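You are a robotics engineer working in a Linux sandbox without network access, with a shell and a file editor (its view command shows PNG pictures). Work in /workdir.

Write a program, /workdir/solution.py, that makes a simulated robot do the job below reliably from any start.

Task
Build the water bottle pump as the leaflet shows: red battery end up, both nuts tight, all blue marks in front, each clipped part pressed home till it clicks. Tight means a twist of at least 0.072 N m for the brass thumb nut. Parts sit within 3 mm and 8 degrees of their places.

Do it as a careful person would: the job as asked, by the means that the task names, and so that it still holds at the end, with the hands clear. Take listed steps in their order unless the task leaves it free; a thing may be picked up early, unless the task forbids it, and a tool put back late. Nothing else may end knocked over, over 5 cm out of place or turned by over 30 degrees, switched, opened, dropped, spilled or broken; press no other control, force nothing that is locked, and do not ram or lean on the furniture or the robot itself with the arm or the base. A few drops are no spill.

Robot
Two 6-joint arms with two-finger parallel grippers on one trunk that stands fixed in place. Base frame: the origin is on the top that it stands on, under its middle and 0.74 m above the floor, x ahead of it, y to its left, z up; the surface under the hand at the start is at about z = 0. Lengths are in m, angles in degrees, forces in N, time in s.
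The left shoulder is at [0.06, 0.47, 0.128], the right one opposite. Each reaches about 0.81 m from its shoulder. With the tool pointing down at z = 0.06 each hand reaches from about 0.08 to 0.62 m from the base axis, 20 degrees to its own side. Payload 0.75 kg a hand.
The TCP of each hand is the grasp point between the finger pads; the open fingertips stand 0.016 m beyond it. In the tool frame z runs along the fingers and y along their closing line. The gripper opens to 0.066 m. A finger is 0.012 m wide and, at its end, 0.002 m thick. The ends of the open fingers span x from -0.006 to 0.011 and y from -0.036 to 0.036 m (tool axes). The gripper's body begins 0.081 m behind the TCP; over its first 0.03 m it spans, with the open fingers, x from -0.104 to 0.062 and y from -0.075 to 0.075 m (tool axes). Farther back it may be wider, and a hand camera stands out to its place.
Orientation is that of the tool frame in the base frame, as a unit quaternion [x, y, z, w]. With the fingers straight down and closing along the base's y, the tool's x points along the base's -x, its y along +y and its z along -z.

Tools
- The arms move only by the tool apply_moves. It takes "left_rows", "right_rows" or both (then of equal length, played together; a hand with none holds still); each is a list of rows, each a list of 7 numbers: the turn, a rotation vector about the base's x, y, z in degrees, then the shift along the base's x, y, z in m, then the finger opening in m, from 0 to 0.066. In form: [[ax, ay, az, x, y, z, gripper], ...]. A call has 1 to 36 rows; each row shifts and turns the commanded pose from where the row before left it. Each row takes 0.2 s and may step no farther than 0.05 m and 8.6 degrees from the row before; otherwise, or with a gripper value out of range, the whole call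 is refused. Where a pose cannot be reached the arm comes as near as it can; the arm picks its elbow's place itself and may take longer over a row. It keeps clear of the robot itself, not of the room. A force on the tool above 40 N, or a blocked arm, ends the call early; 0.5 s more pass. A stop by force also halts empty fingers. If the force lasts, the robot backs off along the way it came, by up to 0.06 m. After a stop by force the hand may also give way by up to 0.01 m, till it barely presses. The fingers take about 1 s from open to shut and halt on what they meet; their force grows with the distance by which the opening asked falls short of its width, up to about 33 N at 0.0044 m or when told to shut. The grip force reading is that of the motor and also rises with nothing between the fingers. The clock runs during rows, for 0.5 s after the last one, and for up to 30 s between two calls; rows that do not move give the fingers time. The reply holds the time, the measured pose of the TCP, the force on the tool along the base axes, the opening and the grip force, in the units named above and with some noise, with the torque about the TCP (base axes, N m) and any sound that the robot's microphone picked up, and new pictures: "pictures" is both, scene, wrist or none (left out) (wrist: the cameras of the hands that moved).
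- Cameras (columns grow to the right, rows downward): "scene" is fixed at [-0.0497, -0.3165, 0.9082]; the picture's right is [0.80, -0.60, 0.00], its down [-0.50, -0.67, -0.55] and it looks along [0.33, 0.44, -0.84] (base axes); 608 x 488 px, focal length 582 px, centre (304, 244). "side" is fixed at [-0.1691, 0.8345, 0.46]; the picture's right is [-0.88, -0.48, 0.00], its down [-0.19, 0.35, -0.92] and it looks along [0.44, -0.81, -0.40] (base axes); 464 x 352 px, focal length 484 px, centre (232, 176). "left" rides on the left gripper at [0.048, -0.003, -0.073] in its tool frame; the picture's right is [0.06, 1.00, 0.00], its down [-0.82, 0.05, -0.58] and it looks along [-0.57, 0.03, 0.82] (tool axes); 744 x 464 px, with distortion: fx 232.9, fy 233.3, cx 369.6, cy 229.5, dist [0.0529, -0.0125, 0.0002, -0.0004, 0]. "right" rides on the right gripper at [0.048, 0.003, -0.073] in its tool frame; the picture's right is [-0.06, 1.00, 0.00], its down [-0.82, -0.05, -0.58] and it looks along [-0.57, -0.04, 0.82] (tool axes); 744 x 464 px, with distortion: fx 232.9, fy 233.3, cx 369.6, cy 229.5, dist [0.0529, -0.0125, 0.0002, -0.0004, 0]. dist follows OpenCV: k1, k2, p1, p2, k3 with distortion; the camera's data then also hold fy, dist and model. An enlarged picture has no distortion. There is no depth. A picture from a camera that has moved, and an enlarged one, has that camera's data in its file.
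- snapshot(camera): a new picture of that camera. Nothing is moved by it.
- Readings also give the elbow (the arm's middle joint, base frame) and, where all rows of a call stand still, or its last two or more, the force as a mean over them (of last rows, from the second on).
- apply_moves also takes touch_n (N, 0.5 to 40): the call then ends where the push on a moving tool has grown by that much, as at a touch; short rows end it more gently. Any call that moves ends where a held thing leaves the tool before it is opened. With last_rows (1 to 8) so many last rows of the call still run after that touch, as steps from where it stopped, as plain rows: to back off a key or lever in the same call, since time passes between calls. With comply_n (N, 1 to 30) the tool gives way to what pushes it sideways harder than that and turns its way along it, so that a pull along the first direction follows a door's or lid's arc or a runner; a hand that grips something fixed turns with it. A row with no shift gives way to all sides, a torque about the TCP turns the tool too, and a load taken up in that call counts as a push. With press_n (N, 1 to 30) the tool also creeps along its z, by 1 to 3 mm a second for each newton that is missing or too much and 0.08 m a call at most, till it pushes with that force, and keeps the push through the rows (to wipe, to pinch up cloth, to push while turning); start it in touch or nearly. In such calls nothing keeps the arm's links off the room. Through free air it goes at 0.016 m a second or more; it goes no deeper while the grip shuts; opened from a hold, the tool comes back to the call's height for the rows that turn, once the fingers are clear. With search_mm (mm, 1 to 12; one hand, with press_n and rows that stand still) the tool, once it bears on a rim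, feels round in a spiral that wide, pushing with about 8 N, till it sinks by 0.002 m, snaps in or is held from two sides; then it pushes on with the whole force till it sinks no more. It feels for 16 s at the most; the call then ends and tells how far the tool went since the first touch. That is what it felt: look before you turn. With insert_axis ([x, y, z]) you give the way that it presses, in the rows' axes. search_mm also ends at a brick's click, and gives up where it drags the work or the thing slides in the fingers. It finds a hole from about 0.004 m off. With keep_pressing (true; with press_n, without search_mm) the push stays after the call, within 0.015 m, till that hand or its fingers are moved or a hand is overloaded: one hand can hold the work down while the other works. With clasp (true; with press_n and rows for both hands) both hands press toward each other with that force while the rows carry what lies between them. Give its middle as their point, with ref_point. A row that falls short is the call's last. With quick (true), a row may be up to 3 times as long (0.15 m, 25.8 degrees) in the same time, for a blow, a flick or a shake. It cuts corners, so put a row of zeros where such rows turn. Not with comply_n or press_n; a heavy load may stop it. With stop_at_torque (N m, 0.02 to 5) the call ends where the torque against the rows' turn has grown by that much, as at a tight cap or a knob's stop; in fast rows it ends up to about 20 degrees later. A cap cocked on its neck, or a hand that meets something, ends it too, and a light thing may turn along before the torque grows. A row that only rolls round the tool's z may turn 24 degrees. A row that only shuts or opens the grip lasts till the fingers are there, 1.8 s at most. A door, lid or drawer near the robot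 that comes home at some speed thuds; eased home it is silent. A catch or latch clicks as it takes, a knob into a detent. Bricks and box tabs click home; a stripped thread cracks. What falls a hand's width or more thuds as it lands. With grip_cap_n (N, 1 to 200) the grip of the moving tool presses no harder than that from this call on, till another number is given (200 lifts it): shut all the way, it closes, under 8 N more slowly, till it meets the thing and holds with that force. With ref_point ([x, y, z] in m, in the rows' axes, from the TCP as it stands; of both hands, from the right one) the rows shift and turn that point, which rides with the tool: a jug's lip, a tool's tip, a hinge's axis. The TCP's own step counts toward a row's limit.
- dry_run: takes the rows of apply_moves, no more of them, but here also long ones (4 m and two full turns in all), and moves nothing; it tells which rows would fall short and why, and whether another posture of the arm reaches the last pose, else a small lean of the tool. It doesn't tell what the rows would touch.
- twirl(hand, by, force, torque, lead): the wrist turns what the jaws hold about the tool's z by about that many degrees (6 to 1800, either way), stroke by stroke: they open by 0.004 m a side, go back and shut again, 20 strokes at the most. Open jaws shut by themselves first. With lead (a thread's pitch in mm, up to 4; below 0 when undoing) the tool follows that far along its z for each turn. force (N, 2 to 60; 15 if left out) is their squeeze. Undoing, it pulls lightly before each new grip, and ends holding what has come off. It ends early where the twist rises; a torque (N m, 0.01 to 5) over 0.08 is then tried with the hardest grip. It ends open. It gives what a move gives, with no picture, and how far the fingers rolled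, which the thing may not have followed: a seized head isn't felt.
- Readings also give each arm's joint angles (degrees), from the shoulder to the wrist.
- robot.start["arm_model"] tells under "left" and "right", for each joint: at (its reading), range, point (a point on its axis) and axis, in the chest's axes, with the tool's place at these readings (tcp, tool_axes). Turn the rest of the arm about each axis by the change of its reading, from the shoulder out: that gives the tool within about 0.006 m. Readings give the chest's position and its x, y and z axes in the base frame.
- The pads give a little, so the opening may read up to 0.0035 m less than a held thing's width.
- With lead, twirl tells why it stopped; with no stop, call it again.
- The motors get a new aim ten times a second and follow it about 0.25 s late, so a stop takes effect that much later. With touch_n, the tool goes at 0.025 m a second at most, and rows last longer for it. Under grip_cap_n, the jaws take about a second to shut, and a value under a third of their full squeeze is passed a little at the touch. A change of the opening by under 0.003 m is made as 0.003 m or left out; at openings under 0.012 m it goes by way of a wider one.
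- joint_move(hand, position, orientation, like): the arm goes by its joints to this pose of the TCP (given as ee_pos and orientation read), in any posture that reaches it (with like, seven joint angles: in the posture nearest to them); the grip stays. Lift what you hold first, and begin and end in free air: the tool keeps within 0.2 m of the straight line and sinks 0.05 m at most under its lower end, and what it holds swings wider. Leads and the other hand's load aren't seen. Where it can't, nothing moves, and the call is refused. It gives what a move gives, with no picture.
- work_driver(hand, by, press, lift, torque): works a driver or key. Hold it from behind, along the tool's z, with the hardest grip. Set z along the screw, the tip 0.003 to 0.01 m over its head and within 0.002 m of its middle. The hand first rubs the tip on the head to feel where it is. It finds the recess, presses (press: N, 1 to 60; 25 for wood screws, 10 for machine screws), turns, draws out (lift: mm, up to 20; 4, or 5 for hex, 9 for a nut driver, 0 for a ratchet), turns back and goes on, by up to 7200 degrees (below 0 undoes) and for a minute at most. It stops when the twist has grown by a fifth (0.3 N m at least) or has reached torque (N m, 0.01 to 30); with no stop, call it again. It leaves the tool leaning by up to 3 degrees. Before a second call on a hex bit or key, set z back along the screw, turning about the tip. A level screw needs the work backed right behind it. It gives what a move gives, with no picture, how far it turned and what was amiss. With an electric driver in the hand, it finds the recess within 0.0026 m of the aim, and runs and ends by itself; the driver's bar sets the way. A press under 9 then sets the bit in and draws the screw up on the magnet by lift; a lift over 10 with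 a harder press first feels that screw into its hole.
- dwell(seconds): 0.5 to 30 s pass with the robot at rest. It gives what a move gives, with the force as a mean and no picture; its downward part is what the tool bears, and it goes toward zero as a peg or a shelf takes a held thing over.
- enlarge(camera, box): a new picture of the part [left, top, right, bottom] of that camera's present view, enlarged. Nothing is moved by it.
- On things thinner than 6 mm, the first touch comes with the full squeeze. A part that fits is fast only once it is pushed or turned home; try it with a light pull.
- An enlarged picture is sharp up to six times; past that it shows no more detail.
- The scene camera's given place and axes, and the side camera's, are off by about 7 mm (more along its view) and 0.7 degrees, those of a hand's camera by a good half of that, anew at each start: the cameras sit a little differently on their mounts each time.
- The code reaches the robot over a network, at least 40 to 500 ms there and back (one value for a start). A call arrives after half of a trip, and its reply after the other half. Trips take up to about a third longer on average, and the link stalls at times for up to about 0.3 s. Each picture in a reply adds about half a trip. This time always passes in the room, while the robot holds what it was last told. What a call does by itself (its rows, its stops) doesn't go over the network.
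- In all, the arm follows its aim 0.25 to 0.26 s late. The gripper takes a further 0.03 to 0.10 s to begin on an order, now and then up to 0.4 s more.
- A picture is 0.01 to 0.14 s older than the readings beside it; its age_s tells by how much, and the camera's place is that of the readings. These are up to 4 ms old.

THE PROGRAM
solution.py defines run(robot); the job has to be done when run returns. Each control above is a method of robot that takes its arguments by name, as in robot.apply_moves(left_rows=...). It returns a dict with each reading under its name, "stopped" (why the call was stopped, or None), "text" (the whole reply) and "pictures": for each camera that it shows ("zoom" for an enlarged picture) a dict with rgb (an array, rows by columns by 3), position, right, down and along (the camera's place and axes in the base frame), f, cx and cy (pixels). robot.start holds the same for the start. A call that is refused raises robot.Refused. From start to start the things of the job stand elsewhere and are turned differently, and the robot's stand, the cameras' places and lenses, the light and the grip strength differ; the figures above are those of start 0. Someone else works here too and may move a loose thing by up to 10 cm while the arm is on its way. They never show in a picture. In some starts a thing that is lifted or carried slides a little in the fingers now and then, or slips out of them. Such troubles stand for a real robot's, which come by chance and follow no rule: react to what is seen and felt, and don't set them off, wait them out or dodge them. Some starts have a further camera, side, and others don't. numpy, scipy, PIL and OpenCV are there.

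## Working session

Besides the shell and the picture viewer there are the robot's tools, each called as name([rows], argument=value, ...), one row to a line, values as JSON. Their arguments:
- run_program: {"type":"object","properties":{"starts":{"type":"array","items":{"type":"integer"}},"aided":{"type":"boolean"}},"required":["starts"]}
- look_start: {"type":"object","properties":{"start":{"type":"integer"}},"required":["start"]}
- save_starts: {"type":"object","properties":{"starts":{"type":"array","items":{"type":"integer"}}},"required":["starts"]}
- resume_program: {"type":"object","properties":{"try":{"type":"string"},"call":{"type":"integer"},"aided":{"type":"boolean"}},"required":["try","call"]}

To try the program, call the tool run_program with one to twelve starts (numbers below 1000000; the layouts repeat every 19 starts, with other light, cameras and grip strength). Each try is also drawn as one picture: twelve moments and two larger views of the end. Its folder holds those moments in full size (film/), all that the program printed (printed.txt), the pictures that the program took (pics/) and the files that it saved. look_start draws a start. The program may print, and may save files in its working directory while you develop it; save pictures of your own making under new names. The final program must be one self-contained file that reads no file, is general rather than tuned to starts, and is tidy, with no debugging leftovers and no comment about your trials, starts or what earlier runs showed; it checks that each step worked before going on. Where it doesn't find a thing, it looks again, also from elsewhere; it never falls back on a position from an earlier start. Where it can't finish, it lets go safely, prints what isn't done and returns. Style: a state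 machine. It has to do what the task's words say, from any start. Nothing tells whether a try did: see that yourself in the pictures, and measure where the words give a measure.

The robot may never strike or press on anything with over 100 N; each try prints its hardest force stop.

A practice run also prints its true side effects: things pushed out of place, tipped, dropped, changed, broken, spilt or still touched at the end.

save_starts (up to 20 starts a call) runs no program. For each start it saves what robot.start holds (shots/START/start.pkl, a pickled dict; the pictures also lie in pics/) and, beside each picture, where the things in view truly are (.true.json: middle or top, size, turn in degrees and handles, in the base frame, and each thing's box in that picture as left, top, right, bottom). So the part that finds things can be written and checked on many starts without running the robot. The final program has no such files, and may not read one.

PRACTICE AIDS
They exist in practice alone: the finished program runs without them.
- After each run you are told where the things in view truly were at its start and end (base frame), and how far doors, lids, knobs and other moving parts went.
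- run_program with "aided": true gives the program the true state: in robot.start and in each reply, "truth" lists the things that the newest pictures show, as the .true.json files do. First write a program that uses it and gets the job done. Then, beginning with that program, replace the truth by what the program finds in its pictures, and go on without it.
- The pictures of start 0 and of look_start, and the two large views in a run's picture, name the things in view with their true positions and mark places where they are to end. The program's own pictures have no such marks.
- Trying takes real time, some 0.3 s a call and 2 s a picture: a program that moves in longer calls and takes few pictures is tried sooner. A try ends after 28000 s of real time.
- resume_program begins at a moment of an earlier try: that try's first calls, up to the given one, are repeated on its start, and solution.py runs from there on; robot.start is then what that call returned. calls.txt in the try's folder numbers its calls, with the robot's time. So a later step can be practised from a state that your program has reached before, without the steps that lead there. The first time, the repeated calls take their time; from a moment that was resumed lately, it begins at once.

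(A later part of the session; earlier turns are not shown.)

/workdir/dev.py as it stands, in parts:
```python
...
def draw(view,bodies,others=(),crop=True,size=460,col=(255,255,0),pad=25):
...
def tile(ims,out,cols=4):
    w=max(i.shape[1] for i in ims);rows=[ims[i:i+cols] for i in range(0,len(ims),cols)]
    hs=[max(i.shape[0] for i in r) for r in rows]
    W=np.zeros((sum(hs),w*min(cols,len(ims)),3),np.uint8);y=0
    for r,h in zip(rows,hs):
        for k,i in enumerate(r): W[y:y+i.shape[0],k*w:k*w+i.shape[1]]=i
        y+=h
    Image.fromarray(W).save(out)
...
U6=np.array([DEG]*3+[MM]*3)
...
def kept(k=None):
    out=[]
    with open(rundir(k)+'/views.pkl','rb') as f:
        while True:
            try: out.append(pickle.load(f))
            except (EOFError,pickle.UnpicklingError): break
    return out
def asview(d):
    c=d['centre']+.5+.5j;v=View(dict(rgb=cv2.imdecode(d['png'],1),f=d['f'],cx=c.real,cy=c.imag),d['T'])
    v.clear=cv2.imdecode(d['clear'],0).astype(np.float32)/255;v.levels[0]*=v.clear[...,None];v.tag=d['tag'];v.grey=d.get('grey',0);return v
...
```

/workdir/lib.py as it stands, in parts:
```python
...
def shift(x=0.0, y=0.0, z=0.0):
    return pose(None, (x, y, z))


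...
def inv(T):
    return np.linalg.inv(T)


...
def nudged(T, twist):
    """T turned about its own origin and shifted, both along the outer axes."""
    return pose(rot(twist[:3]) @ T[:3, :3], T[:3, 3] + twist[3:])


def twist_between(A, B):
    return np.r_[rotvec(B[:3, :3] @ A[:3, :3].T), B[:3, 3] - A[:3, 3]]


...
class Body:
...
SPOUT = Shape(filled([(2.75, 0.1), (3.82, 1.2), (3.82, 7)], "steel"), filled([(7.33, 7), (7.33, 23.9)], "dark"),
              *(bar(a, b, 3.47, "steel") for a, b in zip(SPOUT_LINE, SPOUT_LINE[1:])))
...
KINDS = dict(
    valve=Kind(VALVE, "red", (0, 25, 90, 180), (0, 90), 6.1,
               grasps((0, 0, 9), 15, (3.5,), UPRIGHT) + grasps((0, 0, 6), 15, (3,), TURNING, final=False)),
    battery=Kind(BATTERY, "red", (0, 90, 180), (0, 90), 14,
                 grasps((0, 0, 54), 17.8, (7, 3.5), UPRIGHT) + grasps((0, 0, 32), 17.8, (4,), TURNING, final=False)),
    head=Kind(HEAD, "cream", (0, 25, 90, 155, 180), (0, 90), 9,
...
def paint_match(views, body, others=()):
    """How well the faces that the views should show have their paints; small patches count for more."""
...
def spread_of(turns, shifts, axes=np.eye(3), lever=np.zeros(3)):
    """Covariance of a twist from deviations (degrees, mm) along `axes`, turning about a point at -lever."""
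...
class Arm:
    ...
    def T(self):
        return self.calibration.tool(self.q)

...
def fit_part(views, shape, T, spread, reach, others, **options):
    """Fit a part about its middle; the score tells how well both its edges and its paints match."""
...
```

run_program(starts=[0,1,3,4,5,7,8,9,10,12])

```text
start 0: the program ran to its end; ended at 87 s after 45 calls; force stops 0; side effects: none; picture: runs/014_start0/film.png
truly, at the start (base frame, m): red valve middle [0.343, 0.182, 0.017], turned -21.0 degrees; blue battery middle [0.297, 0.214, 0.042], turned 35.0 degrees; white spacer middle [0.31, 0.25, 0.043], turned -90.0 degrees; white spacer middle [0.31, 0.31, 0.043], turned -90.0 degrees; green circuit board middle [0.395, 0.25, 0.027], turned -90.0 degrees; blue lamp ring middle [0.327, -0.161, 0.013], turned -132.0 degrees; pump head middle [0.277, 0.409, 0.016], turned -47.0 degrees; pump motor middle [0.408, 0.337, 0.021], turned -145.0 degrees; brass thumb nut middle [0.24, -0.015, 0.014], turned -90.0 degrees; brass thumb nut middle [0.24, -0.07, 0.014], turned -90.0 degrees; black pump shell middle [0.437, -0.036, 0.038], turned 108.0 degrees; grey pump lid middle [0.312, -0.068, 0.022], turned -74.0 degrees; silver key middle [0.165, -0.171, 0.008], turned 10.0 degrees; steel spout middle [0.461, -0.191, 0.013], turned -1.0 degrees; pump base middle [0.345, 0.085, 0.067], turned -90.0 degrees; pump parts board middle [0.325, 0.085, 0.026], turned -90.0 degrees
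truly, at the end (base frame, m): red valve middle [0.343, 0.182, 0.017], turned -21.0 degrees; blue battery middle [0.297, 0.214, 0.042], turned 35.0 degrees; white spacer middle [0.31, 0.25, 0.043], turned -90.0 degrees; white spacer middle [0.31, 0.31, 0.043], turned -90.0 degrees; green circuit board middle [0.395, 0.25, 0.027], turned -90.0 degrees; blue lamp ring middle [0.327, -0.161, 0.013], turned -132.0 degrees; pump head middle [0.277, 0.409, 0.016], turned -47.0 degrees; pump motor middle [0.408, 0.337, 0.021], turned -145.0 degrees; brass thumb nut middle [0.24, -0.015, 0.014], turned -90.0 degrees; brass thumb nut middle [0.24, -0.07, 0.014], turned -90.0 degrees; black pump shell middle [0.437, -0.036, 0.038], turned 108.0 degrees; grey pump lid middle [0.312, -0.068, 0.022], turned -74.0 degrees; silver key middle [0.165, -0.171, 0.008], turned 10.0 degrees; steel spout middle [0.461, -0.191, 0.013], turned -1.0 degrees; pump base middle [0.345, 0.085, 0.067], turned -90.0 degrees; pump parts board middle [0.325, 0.085, 0.026], turned -90.0 degrees
EXC Trouble('the left arm has no clear way')

start 1: the program ran to its end; ended at 282 s after 123 calls; force stops 0; side effects: none; picture: runs/014_start1/film.png
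truly, at the start (base frame, m): red valve middle [0.258, 0.033, 0.017], turned 173.0 degrees; blue battery middle [0.3, 0.205, 0.042], turned 109.0 degrees; white spacer middle [0.31, 0.25, 0.043], turned -90.0 degrees; white spacer middle [0.31, 0.31, 0.043], turned -90.0 degrees; green circuit board middle [0.395, 0.25, 0.027], turned -90.0 degrees; blue lamp ring middle [0.354, -0.236, 0.009], turned 103.0 degrees; pump head middle [0.203, 0.235, 0.02], turned -34.0 degrees; pump motor middle [0.422, 0.345, 0.021], turned -33.0 degrees; brass thumb nut middle [0.269, -0.051, 0.014], turned 146.0 degrees; brass thumb nut middle [0.256, -0.093, 0.014], turned -54.0 degrees; black pump shell middle [0.453, 0.046, 0.038], turned 82.0 degrees; grey pump lid middle [0.32, -0.05, 0.022], turned -90.0 degrees; silver key middle [0.279, -0.147, 0.017], turned -37.0 degrees; steel spout middle [0.465, -0.122, 0.013], turned -98.0 degrees; pump base middle [0.345, 0.085, 0.067], turned -90.0 degrees; pump parts board middle [0.325, 0.085, 0.026], turned -90.0 degrees
truly, at the end (base frame, m): red valve middle [0.258, 0.033, 0.017], turned 173.0 degrees; blue battery middle [0.3, 0.205, 0.042], turned 109.0 degrees; white spacer middle [0.31, 0.25, 0.043], turned -90.0 degrees; white spacer middle [0.31, 0.31, 0.043], turned -90.0 degrees; green circuit board middle [0.395, 0.25, 0.027], turned -90.0 degrees; blue lamp ring middle [0.354, -0.236, 0.009], turned 103.0 degrees; pump head middle [0.203, 0.235, 0.02], turned -34.0 degrees; pump motor middle [0.422, 0.345, 0.021], turned -33.0 degrees; brass thumb nut middle [0.269, -0.051, 0.014], turned 146.0 degrees; brass thumb nut middle [0.256, -0.093, 0.014], turned -54.0 degrees; black pump shell middle [0.453, 0.046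, 0.038], turned 82.0 degrees; grey pump lid middle [0.32, -0.05, 0.022], turned -90.0 degrees; silver key middle [0.279, -0.147, 0.017], turned -37.0 degrees; steel spout middle [0.465, -0.122, 0.013], turned -98.0 degrees; pump base middle [0.345, 0.085, 0.067], turned -90.0 degrees; bottle pump leaflet middle [0.619, 0.02, 0.133], turned -90.0 degrees

start 3: the program ran to its end; ended at 219 s after 107 calls; force stops 0; side effects: none; picture: runs/014_start3/film.png
truly, at the start (base frame, m): red valve middle [0.394, 0.338, 0.017], turned -26.0 degrees; blue battery middle [0.328, 0.196, 0.042], turned 158.0 degrees; white spacer middle [0.31, 0.25, 0.043], turned -90.0 degrees; white spacer middle [0.31, 0.31, 0.043], turned -90.0 degrees; green circuit board middle [0.395, 0.25, 0.027], turned -90.0 degrees; blue lamp ring middle [0.146, -0.161, 0.004], turned 96.0 degrees; pump head middle [0.355, 0.365, 0.02], turned 75.0 degrees; pump motor middle [0.262, 0.137, 0.021], turned -40.0 degrees; brass thumb nut middle [0.24, -0.015, 0.014], turned -90.0 degrees; brass thumb nut middle [0.24, -0.07, 0.014], turned -90.0 degrees; black pump shell middle [0.415, -0.016, 0.038], turned 169.0 degrees; grey pump lid middle [0.304, -0.076, 0.022], turned 100.0 degrees; silver key middle [0.215, -0.138, 0.017], turned 42.0 degrees; steel spout middle [0.401, -0.114, 0.016], turned 142.0 degrees; green staff t-shirt middle [0.588, 0.398, 0.048], its own corners (two of the hem, then the upper outer ends) [[0.682, 0.406, 0.008], [0.578, 0.378, 0.006], [0.668, 0.527, 0.016], [0.657, 0.338, 0.005]], the middle of its top edge [0.477, 0.43, 0.008], 12% lying open; tea towel middle [0.291, 0.532, 0.02], its own corners [[0.404, 0.457, 0.029], [0.404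, 0.606, 0.005], [0.19, 0.606, 0.005], [0.182, 0.461, 0.024]], 25% lying open
truly, at the end (base frame, m): red valve middle [0.394, 0.338, 0.017], turned -26.0 degrees; blue battery middle [0.328, 0.196, 0.042], turned 158.0 degrees; white spacer middle [0.31, 0.25, 0.043], turned -90.0 degrees; white spacer middle [0.31, 0.31, 0.043], turned -90.0 degrees; green circuit board middle [0.395, 0.25, 0.027], turned -90.0 degrees; blue lamp ring middle [0.146, -0.161, 0.004], turned 96.0 degrees; pump head middle [0.355, 0.365, 0.02], turned 75.0 degrees; pump motor middle [0.262, 0.137, 0.021], turned -40.0 degrees; brass thumb nut middle [0.24, -0.015, 0.014], turned -90.0 degrees; brass thumb nut middle [0.24, -0.07, 0.014], turned -90.0 degrees; black pump shell middle [0.415, -0.016, 0.038], turned 169.0 degrees; grey pump lid middle [0.304, -0.076, 0.022], turned 100.0 degrees; silver key middle [0.215, -0.138, 0.017], turned 42.0 degrees; steel spout middle [0.401, -0.114, 0.016], turned 142.0 degrees; tea towel middle [0.291, 0.532, 0.02], its own corners [[0.404, 0.457, 0.029], [0.404, 0.606, 0.005], [0.19, 0.606, 0.005], [0.182, 0.461, 0.024]], 25% lying open; white towel tub middle [0.293, 0.53, 0.025], turned -90.0 degrees

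start 4: the program ran to its end; ended at 216 s after 106 calls; force stops 0; side effects: none; picture: runs/014_start4/film.png
truly, at the start (base frame, m): red valve middle [0.255, 0.166, 0.017], turned -104.0 degrees; blue battery middle [0.3, 0.105, 0.042], turned 1.0 degrees; white spacer middle [0.31, 0.2, 0.043], turned -90.0 degrees; white spacer middle [0.31, 0.26, 0.043], turned -90.0 degrees; green circuit board middle [0.395, 0.2, 0.027], turned -90.0 degrees; blue lamp ring middle [0.346, -0.314, 0.004], turned 107.0 degrees; pump head middle [0.256, 0.098, 0.02], turned -8.0 degrees; pump motor middle [0.236, 0.004, 0.021], turned 103.0 degrees; brass thumb nut middle [0.24, -0.065, 0.014], turned -90.0 degrees; brass thumb nut middle [0.243, -0.146, 0.014], turned 136.0 degrees; black pump shell middle [0.435, 0.079, 0.038], turned 84.0 degrees; grey pump lid middle [0.32, -0.1, 0.022], turned -90.0 degrees; silver key middle [0.289, -0.191, 0.017], turned -52.0 degrees; steel spout middle [0.464, -0.089, 0.014], turned -129.0 degrees; pump base middle [0.345, 0.035, 0.067], turned -90.0 degrees; pump parts board middle [0.325, 0.035, 0.026], turned -90.0 degrees
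truly, at the end (base frame, m): red valve middle [0.255, 0.166, 0.017], turned -104.0 degrees; blue battery middle [0.3, 0.105, 0.042], turned 1.0 degrees; white spacer middle [0.31, 0.2, 0.043], turned -90.0 degrees; white spacer middle [0.31, 0.26, 0.043], turned -90.0 degrees; green circuit board middle [0.395, 0.2, 0.027], turned -90.0 degrees; blue lamp ring middle [0.346, -0.314, 0.004], turned 107.0 degrees; pump head middle [0.256, 0.098, 0.02], turned -8.0 degrees; pump motor middle [0.236, 0.004, 0.021], turned 103.0 degrees; brass thumb nut middle [0.24, -0.065, 0.014], turned -90.0 degrees; brass thumb nut middle [0.243, -0.146, 0.014], turned 136.0 degrees; black pump shell middle [0.435, 0.079, 0.038], turned 84.0 degrees; grey pump lid middle [0.32, -0.1, 0.022], turned -90.0 degrees; silver key middle [0.289, -0.191, 0.017], turned -52.0 degrees; steel spout middle [0.464, -0.089, 0.014], turned -129.0 degrees; tea towel middle [0.291, 0.482, 0.02], its own corners [[0.404, 0.407, 0.029], [0.404, 0.556, 0.005], [0.19, 0.556, 0.005], [0.182, 0.411, 0.024]], 25% lying open; white towel tub middle [0.293, 0.48, 0.025], turned -90.0 degrees

start 5: the program ran to its end; ended at 225 s after 106 calls; force stops 0; side effects: none; picture: runs/014_start5/film.png
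truly, at the start (base frame, m): red valve middle [0.363, 0.371, 0.017], turned -19.0 degrees; blue battery middle [0.292, 0.212, 0.042], turned -64.0 degrees; white spacer middle [0.31, 0.25, 0.043], turned -90.0 degrees; white spacer middle [0.31, 0.31, 0.043], turned -90.0 degrees; green circuit board middle [0.395, 0.25, 0.027], turned -90.0 degrees; blue lamp ring middle [0.284, -0.13, 0.013], turned 31.0 degrees; pump head middle [0.246, 0.022, 0.02], turned -10.0 degrees; pump motor middle [0.284, 0.126, 0.021], turned -13.0 degrees; brass thumb nut middle [0.248, -0.044, 0.014], turned 90.0 degrees; brass thumb nut middle [0.233, -0.11, 0.014], turned 2.0 degrees; black pump shell middle [0.404, -0.034, 0.038], turned 83.0 degrees; grey pump lid middle [0.32, -0.05, 0.022], turned -90.0 degrees; silver key middle [0.309, -0.234, 0.007], turned -78.0 degrees; steel spout middle [0.434, -0.143, 0.015], turned 120.0 degrees; pump base middle [0.345, 0.085, 0.067], turned -90.0 degrees; pump parts board middle [0.325, 0.085, 0.026], turned -90.0 degrees
truly, at the end (base frame, m): red valve middle [0.363, 0.371, 0.017], turned -19.0 degrees; blue battery middle [0.292, 0.212, 0.042], turned -64.0 degrees; white spacer middle [0.31, 0.25, 0.043], turned -90.0 degrees; white spacer middle [0.31, 0.31, 0.043], turned -90.0 degrees; green circuit board middle [0.395, 0.25, 0.027], turned -90.0 degrees; blue lamp ring middle [0.284, -0.13, 0.013], turned 31.0 degrees; pump head middle [0.246, 0.022, 0.02], turned -10.0 degrees; pump motor middle [0.284, 0.126, 0.021], turned -13.0 degrees; brass thumb nut middle [0.248, -0.044, 0.014], turned 90.0 degrees; brass thumb nut middle [0.233, -0.11, 0.014], turned 2.0 degrees; black pump shell middle [0.404, -0.034,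 0.038], turned 83.0 degrees; grey pump lid middle [0.32, -0.05, 0.022], turned -90.0 degrees; silver key middle [0.309, -0.234, 0.007], turned -78.0 degrees; steel spout middle [0.434, -0.143, 0.015], turned 120.0 degrees; tea towel middle [0.291, 0.532, 0.02], its own corners [[0.404, 0.457, 0.029], [0.404, 0.606, 0.005], [0.19, 0.606, 0.005], [0.182, 0.461, 0.024]], 25% lying open; white towel tub middle [0.293, 0.53, 0.025], turned -90.0 degrees

start 7: the program ran to its end; ended at 213 s after 105 calls; force stops 0; side effects: none; picture: runs/014_start7/film.png
truly, at the start (base frame, m): red valve middle [0.404, 0.315, 0.017], turned 127.0 degrees; blue battery middle [0.29, 0.137, 0.042], turned -116.0 degrees; white spacer middle [0.31, 0.25, 0.043], turned -90.0 degrees; white spacer middle [0.31, 0.31, 0.043], turned -90.0 degrees; green circuit board middle [0.395, 0.25, 0.027], turned -90.0 degrees; blue lamp ring middle [0.323, -0.301, 0.004], turned 163.0 degrees; pump head middle [0.244, 0.074, 0.02], turned -178.0 degrees; pump motor middle [0.26, 0.244, 0.021], turned -21.0 degrees; brass thumb nut middle [0.24, -0.015, 0.014], turned -90.0 degrees; brass thumb nut middle [0.224, -0.076, 0.014], turned -135.0 degrees; black pump shell middle [0.456, 0.117, 0.038], turned -76.0 degrees; grey pump lid middle [0.32, -0.05, 0.022], turned -90.0 degrees; silver key middle [0.198, -0.15, 0.017], turned -23.0 degrees; steel spout middle [0.468, -0.162, 0.01], turned -102.0 degrees; pump base middle [0.345, 0.085, 0.067], turned -90.0 degrees; pump parts board middle [0.325, 0.085, 0.026], turned -90.0 degrees
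truly, at the end (base frame, m): red valve middle [0.404, 0.315, 0.017], turned 127.0 degrees; blue battery middle [0.29, 0.137, 0.042], turned -116.0 degrees; white spacer middle [0.31, 0.25, 0.043], turned -90.0 degrees; white spacer middle [0.31, 0.31, 0.043], turned -90.0 degrees; green circuit board middle [0.395, 0.25, 0.027], turned -90.0 degrees; blue lamp ring middle [0.323, -0.301, 0.004], turned 163.0 degrees; pump head middle [0.244, 0.074, 0.02], turned -178.0 degrees; pump motor middle [0.26, 0.244, 0.021], turned -21.0 degrees; brass thumb nut middle [0.24, -0.015, 0.014], turned -90.0 degrees; brass thumb nut middle [0.224, -0.076, 0.014], turned -135.0 degrees; black pump shell middle [0.456, 0.117, 0.038], turned -76.0 degrees; grey pump lid middle [0.32, -0.05, 0.022], turned -90.0 degrees; silver key middle [0.198, -0.15, 0.017], turned -23.0 degrees; steel spout middle [0.468, -0.162, 0.01], turned -102.0 degrees; tea towel middle [0.291, 0.532, 0.02], its own corners [[0.404, 0.457, 0.029], [0.404, 0.606, 0.005], [0.19, 0.606, 0.005], [0.182, 0.461, 0.024]], 25% lying open; white towel tub middle [0.293, 0.53, 0.025], turned -90.0 degrees

start 8: the program ran to its end; ended at 246 s after 119 calls; force stops 0; side effects: none; picture: runs/014_start8/film.png
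truly, at the start (base frame, m): red valve middle [0.338, 0.347, 0.017], turned 169.0 degrees; blue battery middle [0.31, 0.185, 0.042], turned -90.0 degrees; white spacer middle [0.31, 0.25, 0.043], turned -90.0 degrees; white spacer middle [0.31, 0.31, 0.043], turned -90.0 degrees; green circuit board middle [0.395, 0.25, 0.027], turned -90.0 degrees; blue lamp ring middle [0.329, -0.284, 0.004], turned -116.0 degrees; pump head middle [0.212, 0.357, 0.02], turned -80.0 degrees; pump motor middle [0.263, 0.163, 0.021], turned 134.0 degrees; brass thumb nut middle [0.24, -0.015, 0.014], turned -90.0 degrees; brass thumb nut middle [0.229, -0.092, 0.014], turned -170.0 degrees; black pump shell middle [0.442, 0.078, 0.038], turned 85.0 degrees; grey pump lid middle [0.32, -0.05, 0.022], turned -90.0 degrees; silver key middle [0.199, -0.136, 0.017], turned 47.0 degrees; steel spout middle [0.442, -0.095, 0.016], turned -150.0 degrees; tea towel middle [0.291, 0.532, 0.02], its own corners [[0.404, 0.457, 0.029], [0.404, 0.606, 0.005], [0.19, 0.606, 0.005], [0.182, 0.461, 0.024]], 25% lying open; white towel tub middle [0.293, 0.53, 0.025], turned -90.0 degrees
truly, at the end (base frame, m): red valve middle [0.338, 0.347, 0.017], turned 169.0 degrees; blue battery middle [0.31, 0.185, 0.042], turned -90.0 degrees; white spacer middle [0.31, 0.25, 0.043], turned -90.0 degrees; white spacer middle [0.31, 0.31, 0.043], turned -90.0 degrees; green circuit board middle [0.395, 0.25, 0.027], turned -90.0 degrees; blue lamp ring middle [0.329, -0.284, 0.004], turned -116.0 degrees; pump head middle [0.212, 0.357, 0.02], turned -80.0 degrees; pump motor middle [0.263, 0.163, 0.021], turned 134.0 degrees; brass thumb nut middle [0.24, -0.015, 0.014], turned -90.0 degrees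; brass thumb nut middle [0.229, -0.092, 0.014], turned -170.0 degrees; black pump shell middle [0.442, 0.078, 0.038], turned 85.0 degrees; grey pump lid middle [0.32, -0.05, 0.022], turned -90.0 degrees; silver key middle [0.199, -0.136, 0.017], turned 47.0 degrees; steel spout middle [0.442, -0.095, 0.016], turned -150.0 degrees; tea towel middle [0.291, 0.532, 0.02], its own corners [[0.404, 0.457, 0.029], [0.404, 0.606, 0.005], [0.19, 0.606, 0.005], [0.182, 0.461, 0.024]], 25% lying open; white towel tub middle [0.293, 0.53, 0.025], turned -90.0 degrees

start 9: the program ran to its end; ended at 233 s after 106 calls; force stops 0; side effects: none; picture: runs/014_start9/film.png
truly, at the start (base frame, m): red valve middle [0.177, 0.25, 0.008], turned -149.0 degrees; blue battery middle [0.321, 0.109, 0.042], turned 141.0 degrees; white spacer middle [0.31, 0.2, 0.043], turned -90.0 degrees; white spacer middle [0.31, 0.26, 0.043], turned -90.0 degrees; green circuit board middle [0.395, 0.2, 0.027], turned -90.0 degrees; blue lamp ring middle [0.331, -0.219, 0.013], turned -88.0 degrees; pump head middle [0.261, 0.005, 0.02], turned 125.0 degrees; pump motor middle [0.364, 0.132, 0.021], turned 130.0 degrees; brass thumb nut middle [0.24, -0.065, 0.014], turned -90.0 degrees; brass thumb nut middle [0.25, -0.166, 0.014], turned -103.0 degrees; black pump shell middle [0.446, -0.096, 0.038], turned -176.0 degrees; grey pump lid middle [0.329, -0.1, 0.022], turned -94.0 degrees; silver key middle [0.315, -0.297, 0.008], turned 66.0 degrees; steel spout middle [0.481, -0.177, 0.011], turned 131.0 degrees; pump base middle [0.345, 0.035, 0.067], turned -90.0 degrees; pump parts board middle [0.325, 0.035, 0.026], turned -90.0 degrees
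truly, at the end (base frame, m): red valve middle [0.177, 0.25, 0.008], turned -149.0 degrees; blue battery middle [0.321, 0.109, 0.042], turned 141.0 degrees; white spacer middle [0.31, 0.2, 0.043], turned -90.0 degrees; white spacer middle [0.31, 0.26, 0.043], turned -90.0 degrees; green circuit board middle [0.395, 0.2, 0.027], turned -90.0 degrees; blue lamp ring middle [0.331, -0.219, 0.013], turned -88.0 degrees; pump head middle [0.261, 0.005, 0.02], turned 125.0 degrees; pump motor middle [0.364, 0.132, 0.021], turned 130.0 degrees; brass thumb nut middle [0.24, -0.065, 0.014], turned -90.0 degrees; brass thumb nut middle [0.25, -0.166, 0.014], turned -103.0 degrees; black pump shell middle [0.446, -0.096, 0.038], turned -176.0 degrees; grey pump lid middle [0.329, -0.1, 0.022], turned -94.0 degrees; silver key middle [0.315, -0.297, 0.008], turned 66.0 degrees; steel spout middle [0.481, -0.177, 0.011], turned 131.0 degrees; tea towel middle [0.291, 0.482, 0.02], its own corners [[0.404, 0.407, 0.029], [0.404, 0.556, 0.005], [0.19, 0.556, 0.005], [0.182, 0.411, 0.024]], 25% lying open; white towel tub middle [0.293, 0.48, 0.025], turned -90.0 degrees

start 10: the program ran to its end; ended at 219 s after 106 calls; force stops 0; side effects: none; picture: runs/014_start10/film.png
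truly, at the start (base frame, m): red valve middle [0.343, 0.157, 0.017], turned 37.0 degrees; blue battery middle [0.31, 0.185, 0.042], turned -90.0 degrees; white spacer middle [0.31, 0.25, 0.043], turned -90.0 degrees; white spacer middle [0.31, 0.31, 0.043], turned -90.0 degrees; green circuit board middle [0.395, 0.25, 0.027], turned -90.0 degrees; blue lamp ring middle [0.102, -0.135, 0.004], turned 158.0 degrees; pump head middle [0.302, 0.38, 0.02], turned 174.0 degrees; pump motor middle [0.257, 0.386, 0.021], turned 13.0 degrees; brass thumb nut middle [0.258, 0.003, 0.014], turned -179.0 degrees; brass thumb nut middle [0.239, -0.124, 0.014], turned -177.0 degrees; black pump shell middle [0.42, -0.071, 0.038], turned 25.0 degrees; grey pump lid middle [0.32, -0.05, 0.022], turned -90.0 degrees; silver key middle [0.277, -0.15, 0.017], turned 124.0 degrees; steel spout middle [0.382, -0.186, 0.016], turned 142.0 degrees; pump base middle [0.345, 0.085, 0.067], turned -90.0 degrees; pump parts board middle [0.325, 0.085, 0.026], turned -90.0 degrees
truly, at the end (base frame, m): red valve middle [0.343, 0.157, 0.017], turned 37.0 degrees; blue battery middle [0.31, 0.185, 0.042], turned -90.0 degrees; white spacer middle [0.31, 0.25, 0.043], turned -90.0 degrees; white spacer middle [0.31, 0.31, 0.043], turned -90.0 degrees; green circuit board middle [0.395, 0.25, 0.027], turned -90.0 degrees; blue lamp ring middle [0.102, -0.135, 0.004], turned 158.0 degrees; pump head middle [0.302, 0.38, 0.02], turned 174.0 degrees; pump motor middle [0.257, 0.386, 0.021], turned 13.0 degrees; brass thumb nut middle [0.258, 0.003, 0.014], turned -179.0 degrees; brass thumb nut middle [0.239, -0.124, 0.014], turned -177.0 degrees; black pump shell middle [0.42, -0.071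, 0.038], turned 25.0 degrees; grey pump lid middle [0.32, -0.05, 0.022], turned -90.0 degrees; silver key middle [0.277, -0.15, 0.017], turned 124.0 degrees; steel spout middle [0.382, -0.186, 0.016], turned 142.0 degrees; pump parts board middle [0.325, 0.085, 0.026], turned -90.0 degrees; pump base middle [0.345, 0.085, 0.067], turned -90.0 degrees

start 12: the program ran to its end; ended at 211 s after 107 calls; force stops 0; side effects: none; picture: runs/014_start12/film.png
truly, at the start (base frame, m): red valve middle [0.278, 0.197, 0.017], turned -72.0 degrees; blue battery middle [0.31, 0.135, 0.042], turned -90.0 degrees; white spacer middle [0.31, 0.2, 0.043], turned -90.0 degrees; white spacer middle [0.31, 0.26, 0.043], turned -90.0 degrees; green circuit board middle [0.395, 0.2, 0.027], turned -90.0 degrees; blue lamp ring middle [0.118, -0.203, 0.004], turned -168.0 degrees; pump head middle [0.163, 0.354, 0.013], turned -127.0 degrees; pump motor middle [0.208, 0.133, 0.021], turned -57.0 degrees; brass thumb nut middle [0.24, -0.065, 0.014], turned -90.0 degrees; brass thumb nut middle [0.24, -0.12, 0.014], turned -90.0 degrees; black pump shell middle [0.433, -0.13, 0.038], turned -178.0 degrees; grey pump lid middle [0.32, -0.1, 0.022], turned -90.0 degrees; silver key middle [0.321, -0.291, 0.008], turned -176.0 degrees; steel spout middle [0.385, -0.215, 0.016], turned -171.0 degrees; pump base middle [0.345, 0.035, 0.067], turned -90.0 degrees; pump parts board middle [0.325, 0.035, 0.026], turned -90.0 degrees
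truly, at the end (base frame, m): red valve middle [0.278, 0.197, 0.017], turned -72.0 degrees; blue battery middle [0.31, 0.135, 0.042], turned -90.0 degrees; white spacer middle [0.31, 0.2, 0.043], turned -90.0 degrees; white spacer middle [0.31, 0.26, 0.043], turned -90.0 degrees; green circuit board middle [0.395, 0.2, 0.027], turned -90.0 degrees; blue lamp ring middle [0.118, -0.203, 0.004], turned -168.0 degrees; pump head middle [0.163, 0.354, 0.013], turned -127.0 degrees; pump motor middle [0.208, 0.133, 0.021], turned -57.0 degrees; brass thumb nut middle [0.24, -0.065, 0.014], turned -90.0 degrees; brass thumb nut middle [0.24, -0.12, 0.014], turned -90.0 degrees; black pump shell middle [0.433, -0.13, 0.038], turned -178.0 degrees; grey pump lid middle [0.32, -0.1, 0.022], turned -90.0 degrees; silver key middle [0.321, -0.291, 0.008], turned -176.0 degrees; steel spout middle [0.385, -0.215, 0.016], turned -171.0 degrees; tea towel middle [0.291, 0.482, 0.02], its own corners [[0.404, 0.407, 0.029], [0.404, 0.556, 0.005], [0.19, 0.556, 0.005], [0.182, 0.411, 0.024]], 25% lying open; white towel tub middle [0.293, 0.48, 0.025], turned -90.0 degrees
```

```bash
cd /workdir; tail -12 runs/014_start0/log.txt | cut -c1-200; for s in 1 3 4 5 7 8 9 10 12; do echo "== $s" $(grep identify runs/014_start$s/log.txt | awk '{printf "%s:%.2f/%s ", $5,$6,$7}'); grep -E "inspect |TROUB|mark" runs/014_start$s/log.txt | sed -E 's/^\[[^]]*\] //; s/np.float(64|32)//g; s/inspect //; s/[() ]//g' | awk -F'[' '{printf "%s[%s ", $1,$2}'; tail -1 runs/014_start$s/log.txt; done; grep -m3 '>' runs/014_start1/log.txt | cut -c1-400
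```

```text
    try: f(robot)
         ~^^^^^^^
  File "solution.py", line 1626, in run
    c.park(L);c.calibrate(R);c.park(R);c.calibrate(L)
                                       ~~~~~~~~~~~^^^
  File "solution.py", line 1169, in calibrate
    self.travel(arm, (q for q in choices[np.argsort(merits)[::-1]] if obstacles.arm_gap(arm, q) > 0.015))
    ~~~~~~~~~~~^^^^^^^^^^^^^^^^^^^^^^^^^^^^^^^^^^^^^^^^^^^^^^^^^^^^^^^^^^^^^^^^^^^^^^^^^^^^^^^^^^^^^^^^^^
  File "solution.py", line 1142, in travel
    raise Trouble(f"the {arm.name} arm has no clear way")
<run_path>.Trouble: the left arm has no clear way

== 1 circuit:0.66/2 battery:0.78/2 valve:0.79/1 ring:0.78/2 nut:0.59/2 nut:0.61/2 head:0.70/2 shell:0.71/1 lid:0.58/2 motor:0.43/1 key:0.38/2 spacer:0.80/1 spacer:0.53/1 spout:0.33/1 spout:0.31/1 spout:0.38/2 spout:0.33/1 spout:0.34/1 spout:0.38/1 key:0.31/1 key:0.39/1
head[0.77,652,2,0.77,653,2,0.77,653,2] motor[0.69,324,2,0.7,327,2,0.7,329,2] shell[0.68,489,2,0.69,476,2,0.69,492,2] mark0.00.809[ mark0.00.809[ lid[0.56,992,2,0.56,991,2,0.56,991,2] spout[0.14,380,2,0.27,294,2,0.12,396,2] TROUBLEthespoutwasnotwhereitwasexpected[ spout[0.14,353,2,0.23,208,1,0.19,379,2] TROUBLEthespoutwasnotwhereitwasexpected[ ring[0.56,557,2,0.63,573,2,0.63,577,2] key[0.26,185,2,0.22,122,1,0.24,115,1] TROUBLEthekeywasnotwhereitwasexpected[ key[0.35,180,2,0.44,183,2,0.39,190,2] [123 282s cpu51] CHECKPOINT inspected
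== 3 circuit:0.54/3 valve:0.82/2 battery:0.56/2 ring:0.84/1 nut:0.49/3 nut:0.50/3 head:0.77/2 shell:0.76/2 lid:0.68/1 motor:0.45/1 spout:0.52/2 spacer:0.84/1 key:0.72/1 spacer:0.72/1
head[0.64,658,2,0.65,672,2,0.64,671,2] motor[0.56,363,2,0.55,363,2,0.55,362,2] shell[0.7,496,2,0.71,484,2,0.71,484,2] mark0.00.823[ mark0.00.823[ lid[0.55,1025,2,0.55,1025,2,0.55,1025,2] spout[0.42,537,2,0.5,537,2,0.45,544,2] ring[0.74,618,2,0.75,618,2,0.73,616,2] key[0.75,321,2,0.74,329,2,0.74,327,2] [107 218s cpu34] CHECKPOINT inspected
== 4 circuit:0.68/3 valve:0.79/3 battery:0.79/1 ring:0.68/2 nut:0.61/3 nut:0.62/3 head:0.74/1 shell:0.69/1 lid:0.60/2 spout:0.44/2 motor:0.50/2 key:0.62/1 spacer:0.67/1 spacer:0.79/1
head[0.85,656,2,0.84,655,2,0.85,654,2] motor[0.66,373,2,0.68,372,2,0.69,374,2] shell[0.69,596,2,0.7,596,2,0.7,596,2] mark0.00.806[ mark0.00.806[ lid[0.63,990,2,0.63,990,2,0.63,990,2] spout[0.48,557,2,0.57,559,2,0.57,559,2] ring[0.83,611,2,0.83,615,2,0.83,611,2] key[0.78,309,2,0.78,310,2,0.78,310,2] [106 215s cpu31] CHECKPOINT inspected
== 5 circuit:0.61/3 valve:0.81/2 battery:0.68/2 ring:0.76/1 nut:0.59/3 nut:0.64/3 head:0.70/2 shell:0.77/2 lid:0.59/2 motor:0.54/1 spout:0.51/1 spacer:0.74/1 spacer:0.84/1 key:0.16/1 key:0.28/1 key:0.49/1
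head[0.76,651,2,0.76,653,2,0.76,652,2] motor[0.7,349,2,0.71,349,2,0.72,347,2] shell[0.54,488,2,0.6,487,2,0.6,491,2] mark0.00.814[ mark0.00.814[ lid[0.64,985,2,0.64,985,2,0.64,985,2] spout[0.42,540,2,0.47,547,2,0.48,546,2] ring[0.84,605,2,0.84,608,2,0.84,608,2] key[0.64,284,2,0.62,280,2,0.63,285,2] [106 225s cpu33] CHECKPOINT inspected
== 7 circuit:0.61/2 valve:0.77/1 battery:0.69/1 ring:0.74/1 nut:0.65/2 nut:0.64/2 head:0.55/2 shell:0.69/1 lid:0.66/2 motor:0.58/2 spout:0.46/1 key:0.67/1 spacer:0.63/1 spacer:0.69/1
head[0.78,659,2,0.79,660,2,0.78,661,2] motor[0.67,351,2,0.67,354,2,0.67,360,2] shell[0.63,617,2,0.64,611,2,0.63,617,2] mark0.00.807[ mark0.00.807[ lid[0.62,991,2,0.62,991,2,0.62,991,2] spout[0.41,518,2,0.52,519,2,0.37,520,2] ring[0.71,619,2,0.7,618,2,0.7,620,2] key[0.55,322,2,0.53,320,2,0.55,320,2] [105 213s cpu34] CHECKPOINT inspected
== 8 circuit:0.69/3 valve:0.82/1 battery:0.75/1 ring:0.66/1 nut:0.63/3 nut:0.64/3 head:0.75/1 shell:0.71/1 lid:0.61/2 motor:0.56/1 spout:0.45/2 spacer:0.82/1 spacer:0.71/1 key:0.66/1
head[0.77,655,2,0.76,651,2,0.73,657,2] motor[0.62,369,2,0.64,370,2,0.63,369,2] shell[0.7,617,2,0.7,630,2,0.71,621,2] mark0.00.797[ mark0.00.797[ lid[0.6,985,2,0.6,985,2,0.6,985,2] spout[0.33,564,2,0.41,559,2,0.51,556,2] ring[0.36,595,2,0.75,603,2,0.75,600,2] key[0.39,315,2,0.63,309,2,0.64,310,2] [119 245s cpu33] CHECKPOINT inspected
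== 9 circuit:0.68/2 valve:0.78/1 battery:0.81/1 ring:0.88/1 nut:0.60/3 nut:0.63/2 head:0.77/1 shell:0.69/2 lid:0.60/2 motor:0.60/3 key:0.67/1 spout:0.42/1 spacer:0.67/1 spacer:0.84/1
head[0.81,682,2,0.81,686,2,0.8,692,2] motor[0.64,324,2,0.66,330,2,0.67,324,2] shell[0.67,633,2,0.66,624,2,0.65,633,2] mark0.00.824[ mark0.00.824[ lid[0.66,996,2,0.66,996,2,0.66,997,2] spout[0.42,542,2,0.3,536,2,0.4,546,2] ring[0.84,608,2,0.85,607,2,0.86,604,2] key[0.29,328,2,0.54,315,2,0.55,312,2] [106 233s cpu35] CHECKPOINT inspected
== 10 circuit:0.68/1 valve:0.81/2 battery:0.75/2 ring:0.77/1 nut:0.57/2 nut:0.64/2 head:0.73/1 shell:0.60/1 lid:0.64/2 motor:0.58/1 spout:0.53/2 spacer:0.70/1 spacer:0.77/1 key:0.65/1
head[0.81,649,2,0.82,649,2,0.82,650,2] motor[0.51,353,2,0.57,353,2,0.5,374,2] shell[0.67,642,2,0.68,635,2,0.67,635,2] mark0.00.801[ mark0.00.801[ lid[0.62,986,2,0.62,986,2,0.62,986,2] spout[0.35,477,2,0.6,487,2,0.53,488,2] ring[0.84,615,2,0.84,614,2,0.84,615,2] key[0.72,320,2,0.74,316,2,0.74,318,2] [106 218s cpu34] CHECKPOINT inspected
== 12 circuit:0.66/1 valve:0.82/2 battery:0.79/1 ring:0.73/1 nut:0.61/3 nut:0.62/3 head:0.72/1 shell:0.70/1 lid:0.64/2 motor:0.48/1 spout:0.50/2 spacer:0.72/1 spacer:0.75/1 key:0.70/1
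head[0.81,401,2,0.83,404,2,0.83,400,2] motor[0.56,349,2,0.57,349,2,0.56,350,2] shell[0.72,608,2,0.73,609,2,0.73,608,2] mark0.00.828[ mark0.00.828[ lid[0.59,1035,2,0.59,1035,2,0.59,1035,2] spout[0.58,522,2,0.59,523,2,0.65,524,2] ring[0.79,612,2,0.8,610,2,0.8,611,2] key[0.32,284,2,0.61,321,2,0.6,320,2] [107 211s cpu32] CHECKPOINT inspected
[1 2s cpu1]    > joint_move {'hand': 'right'} None []
[2 2s cpu1]    > joint_move {'hand': 'left'} None []
```

```bash
cd /workdir && for d in runs/013_* runs/014_*; do echo $d $(stat -c '%y' $d/log.txt | cut -c12-19) $(ls -t --time-style=+%T -l $d/pics | tail -1 | awk '{print $6}') $(ls -t --time-style=+%T -l $d/pics | sed -n 2p | awk '{print $6}'); done; ls runs/014_start1; head -5 runs/014_start1/calls.txt | cut -c1-200; tail -2 runs/014_start1/calls.txt | cut -c1-200; du -sh runs; df -h /workdir | tail -1
export OMP_NUM_THREADS=1 OPENBLAS_NUM_THREADS=1; cat > t6.py <<'E'
from dev import *
ims=[]
K=kept('14:1')
for d in K:
    if d['tag'][0]=='identify' and len(d['views'])>5:
        for k in(3,7,8): ims.append(cv2.resize(asview(d['views'][k]).rgb,None,fx=.5,fy=.5))
    if d['tag'][0]=='inspect' and d['tag'][1] in('spout','key'):
        for v in d['views']: ims.append(draw(asview(v),[Body(KINDS[d['tag'][1]].shape,d['tag'][2])],crop=False,size=372))
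tile(ims,'v/a.png',4)
E
python3 t6.py
```

```text
runs/013_start0 01:26:34 00:00:00 00:00:00
runs/013_start11 01:26:20 00:00:00 00:00:00
runs/013_start13 01:26:35 00:00:00 00:00:00
runs/013_start15 01:26:24 00:00:00 00:00:00
runs/013_start2 01:27:58 00:00:00 00:00:00
runs/013_start6 01:26:48 00:00:00 00:00:00
runs/014_start0 02:15:33 00:00:00 00:00:00
runs/014_start1 02:19:05 00:00:00 00:00:00
runs/014_start10 02:18:10 00:00:00 00:00:00
runs/014_start12 02:18:05 00:00:00 00:00:00
runs/014_start3 02:17:54 00:00:00 00:00:00
runs/014_start4 02:18:59 00:00:00 00:00:00
runs/014_start5 02:17:51 00:00:00 00:00:00
runs/014_start7 02:17:49 00:00:00 00:00:00
runs/014_start8 02:18:14 00:00:00 00:00:00
runs/014_start9 02:18:16 00:00:00 00:00:00
calls.txt
ck_123.pkl
ck_75.pkl
film
film.png
log.txt
pics
printed.txt
rec.pkl
solution.py
views.pkl
1 1.7 s joint_move
2 2.4 s joint_move
3 4.9 s apply_moves
4 7.5 s apply_moves
5 7.5 s enlarge
122 281.9 s apply_moves
123 282.0 s enlarge
1.4G	runs
/dev/vda        252G  3.1G   79G   4% /
```

View /workdir/v/a.png

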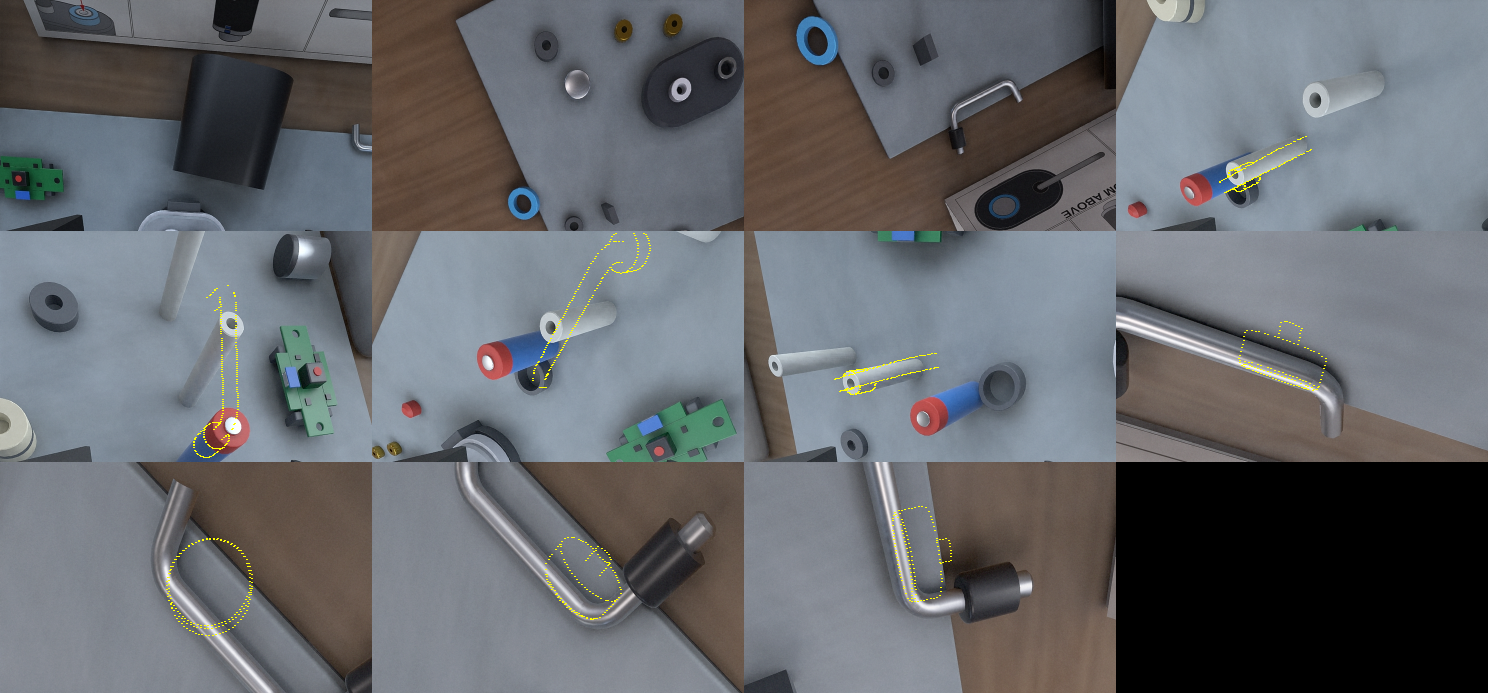

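```bash
cd /workdir; stat -c '%y' runs/014_start{1,12}/film.png; export OMP_NUM_THREADS=1 OPENBLAS_NUM_THREADS=1; cat > t6.py <<'E'
from dev import *
import time
ims=[]
def polish(views,shape,T,n=40):
    b=fit_part(views,shape,T,spread_of(10,6),0,[])
    rng=np.random.default_rng(0)
    for i in range(n):
        M=shift(*shape.middle);T=nudged(b.T@M,rng.normal(size=6)*U6*[3,3,3,1.5,1.5,1.5])@inv(M)
        f=fit_part(views,shape,T,spread_of(10,6),0,[])
        if f.score>b.score:b=f
    return b
for s in (3,7,8,9):
  for d in kept(f'14:{s}'):
    if d['tag'][:2]==('inspect','spout'):
        V=[asview(v) for v in d['views']];f=polish(V,SPOUT,d['tag'][2]);print(s,f.score,paint_match(V,Body(SPOUT,f.T)),twist_between(d['tag'][2],f.T)/U6)
        for v in V: ims.append(draw(v,[Body(SPOUT,f.T)],size=380))
tile(ims,'v/a.png',4)
E
python3 t6.py
```

```text
1970-01-01 00:00:00.000000000 +0000
1970-01-01 00:00:00.000000000 +0000
3 0.5593641836625032 0.9224001473283747 [-2.84 -0.67  2.31  1.3  -1.65  2.29]
7 0.5281646454413957 0.7759200686452595 [-0.04  0.13  0.04  0.02 -0.    0.  ]
8 0.5208150695744623 0.9512022482309511 [ 0.11  0.13 -0.09 -0.01 -0.03 -0.06]
9 0.4488731529293368 0.8271316628886418 [ 0.76  2.95 -0.77 -2.07  0.56  4.96]
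```

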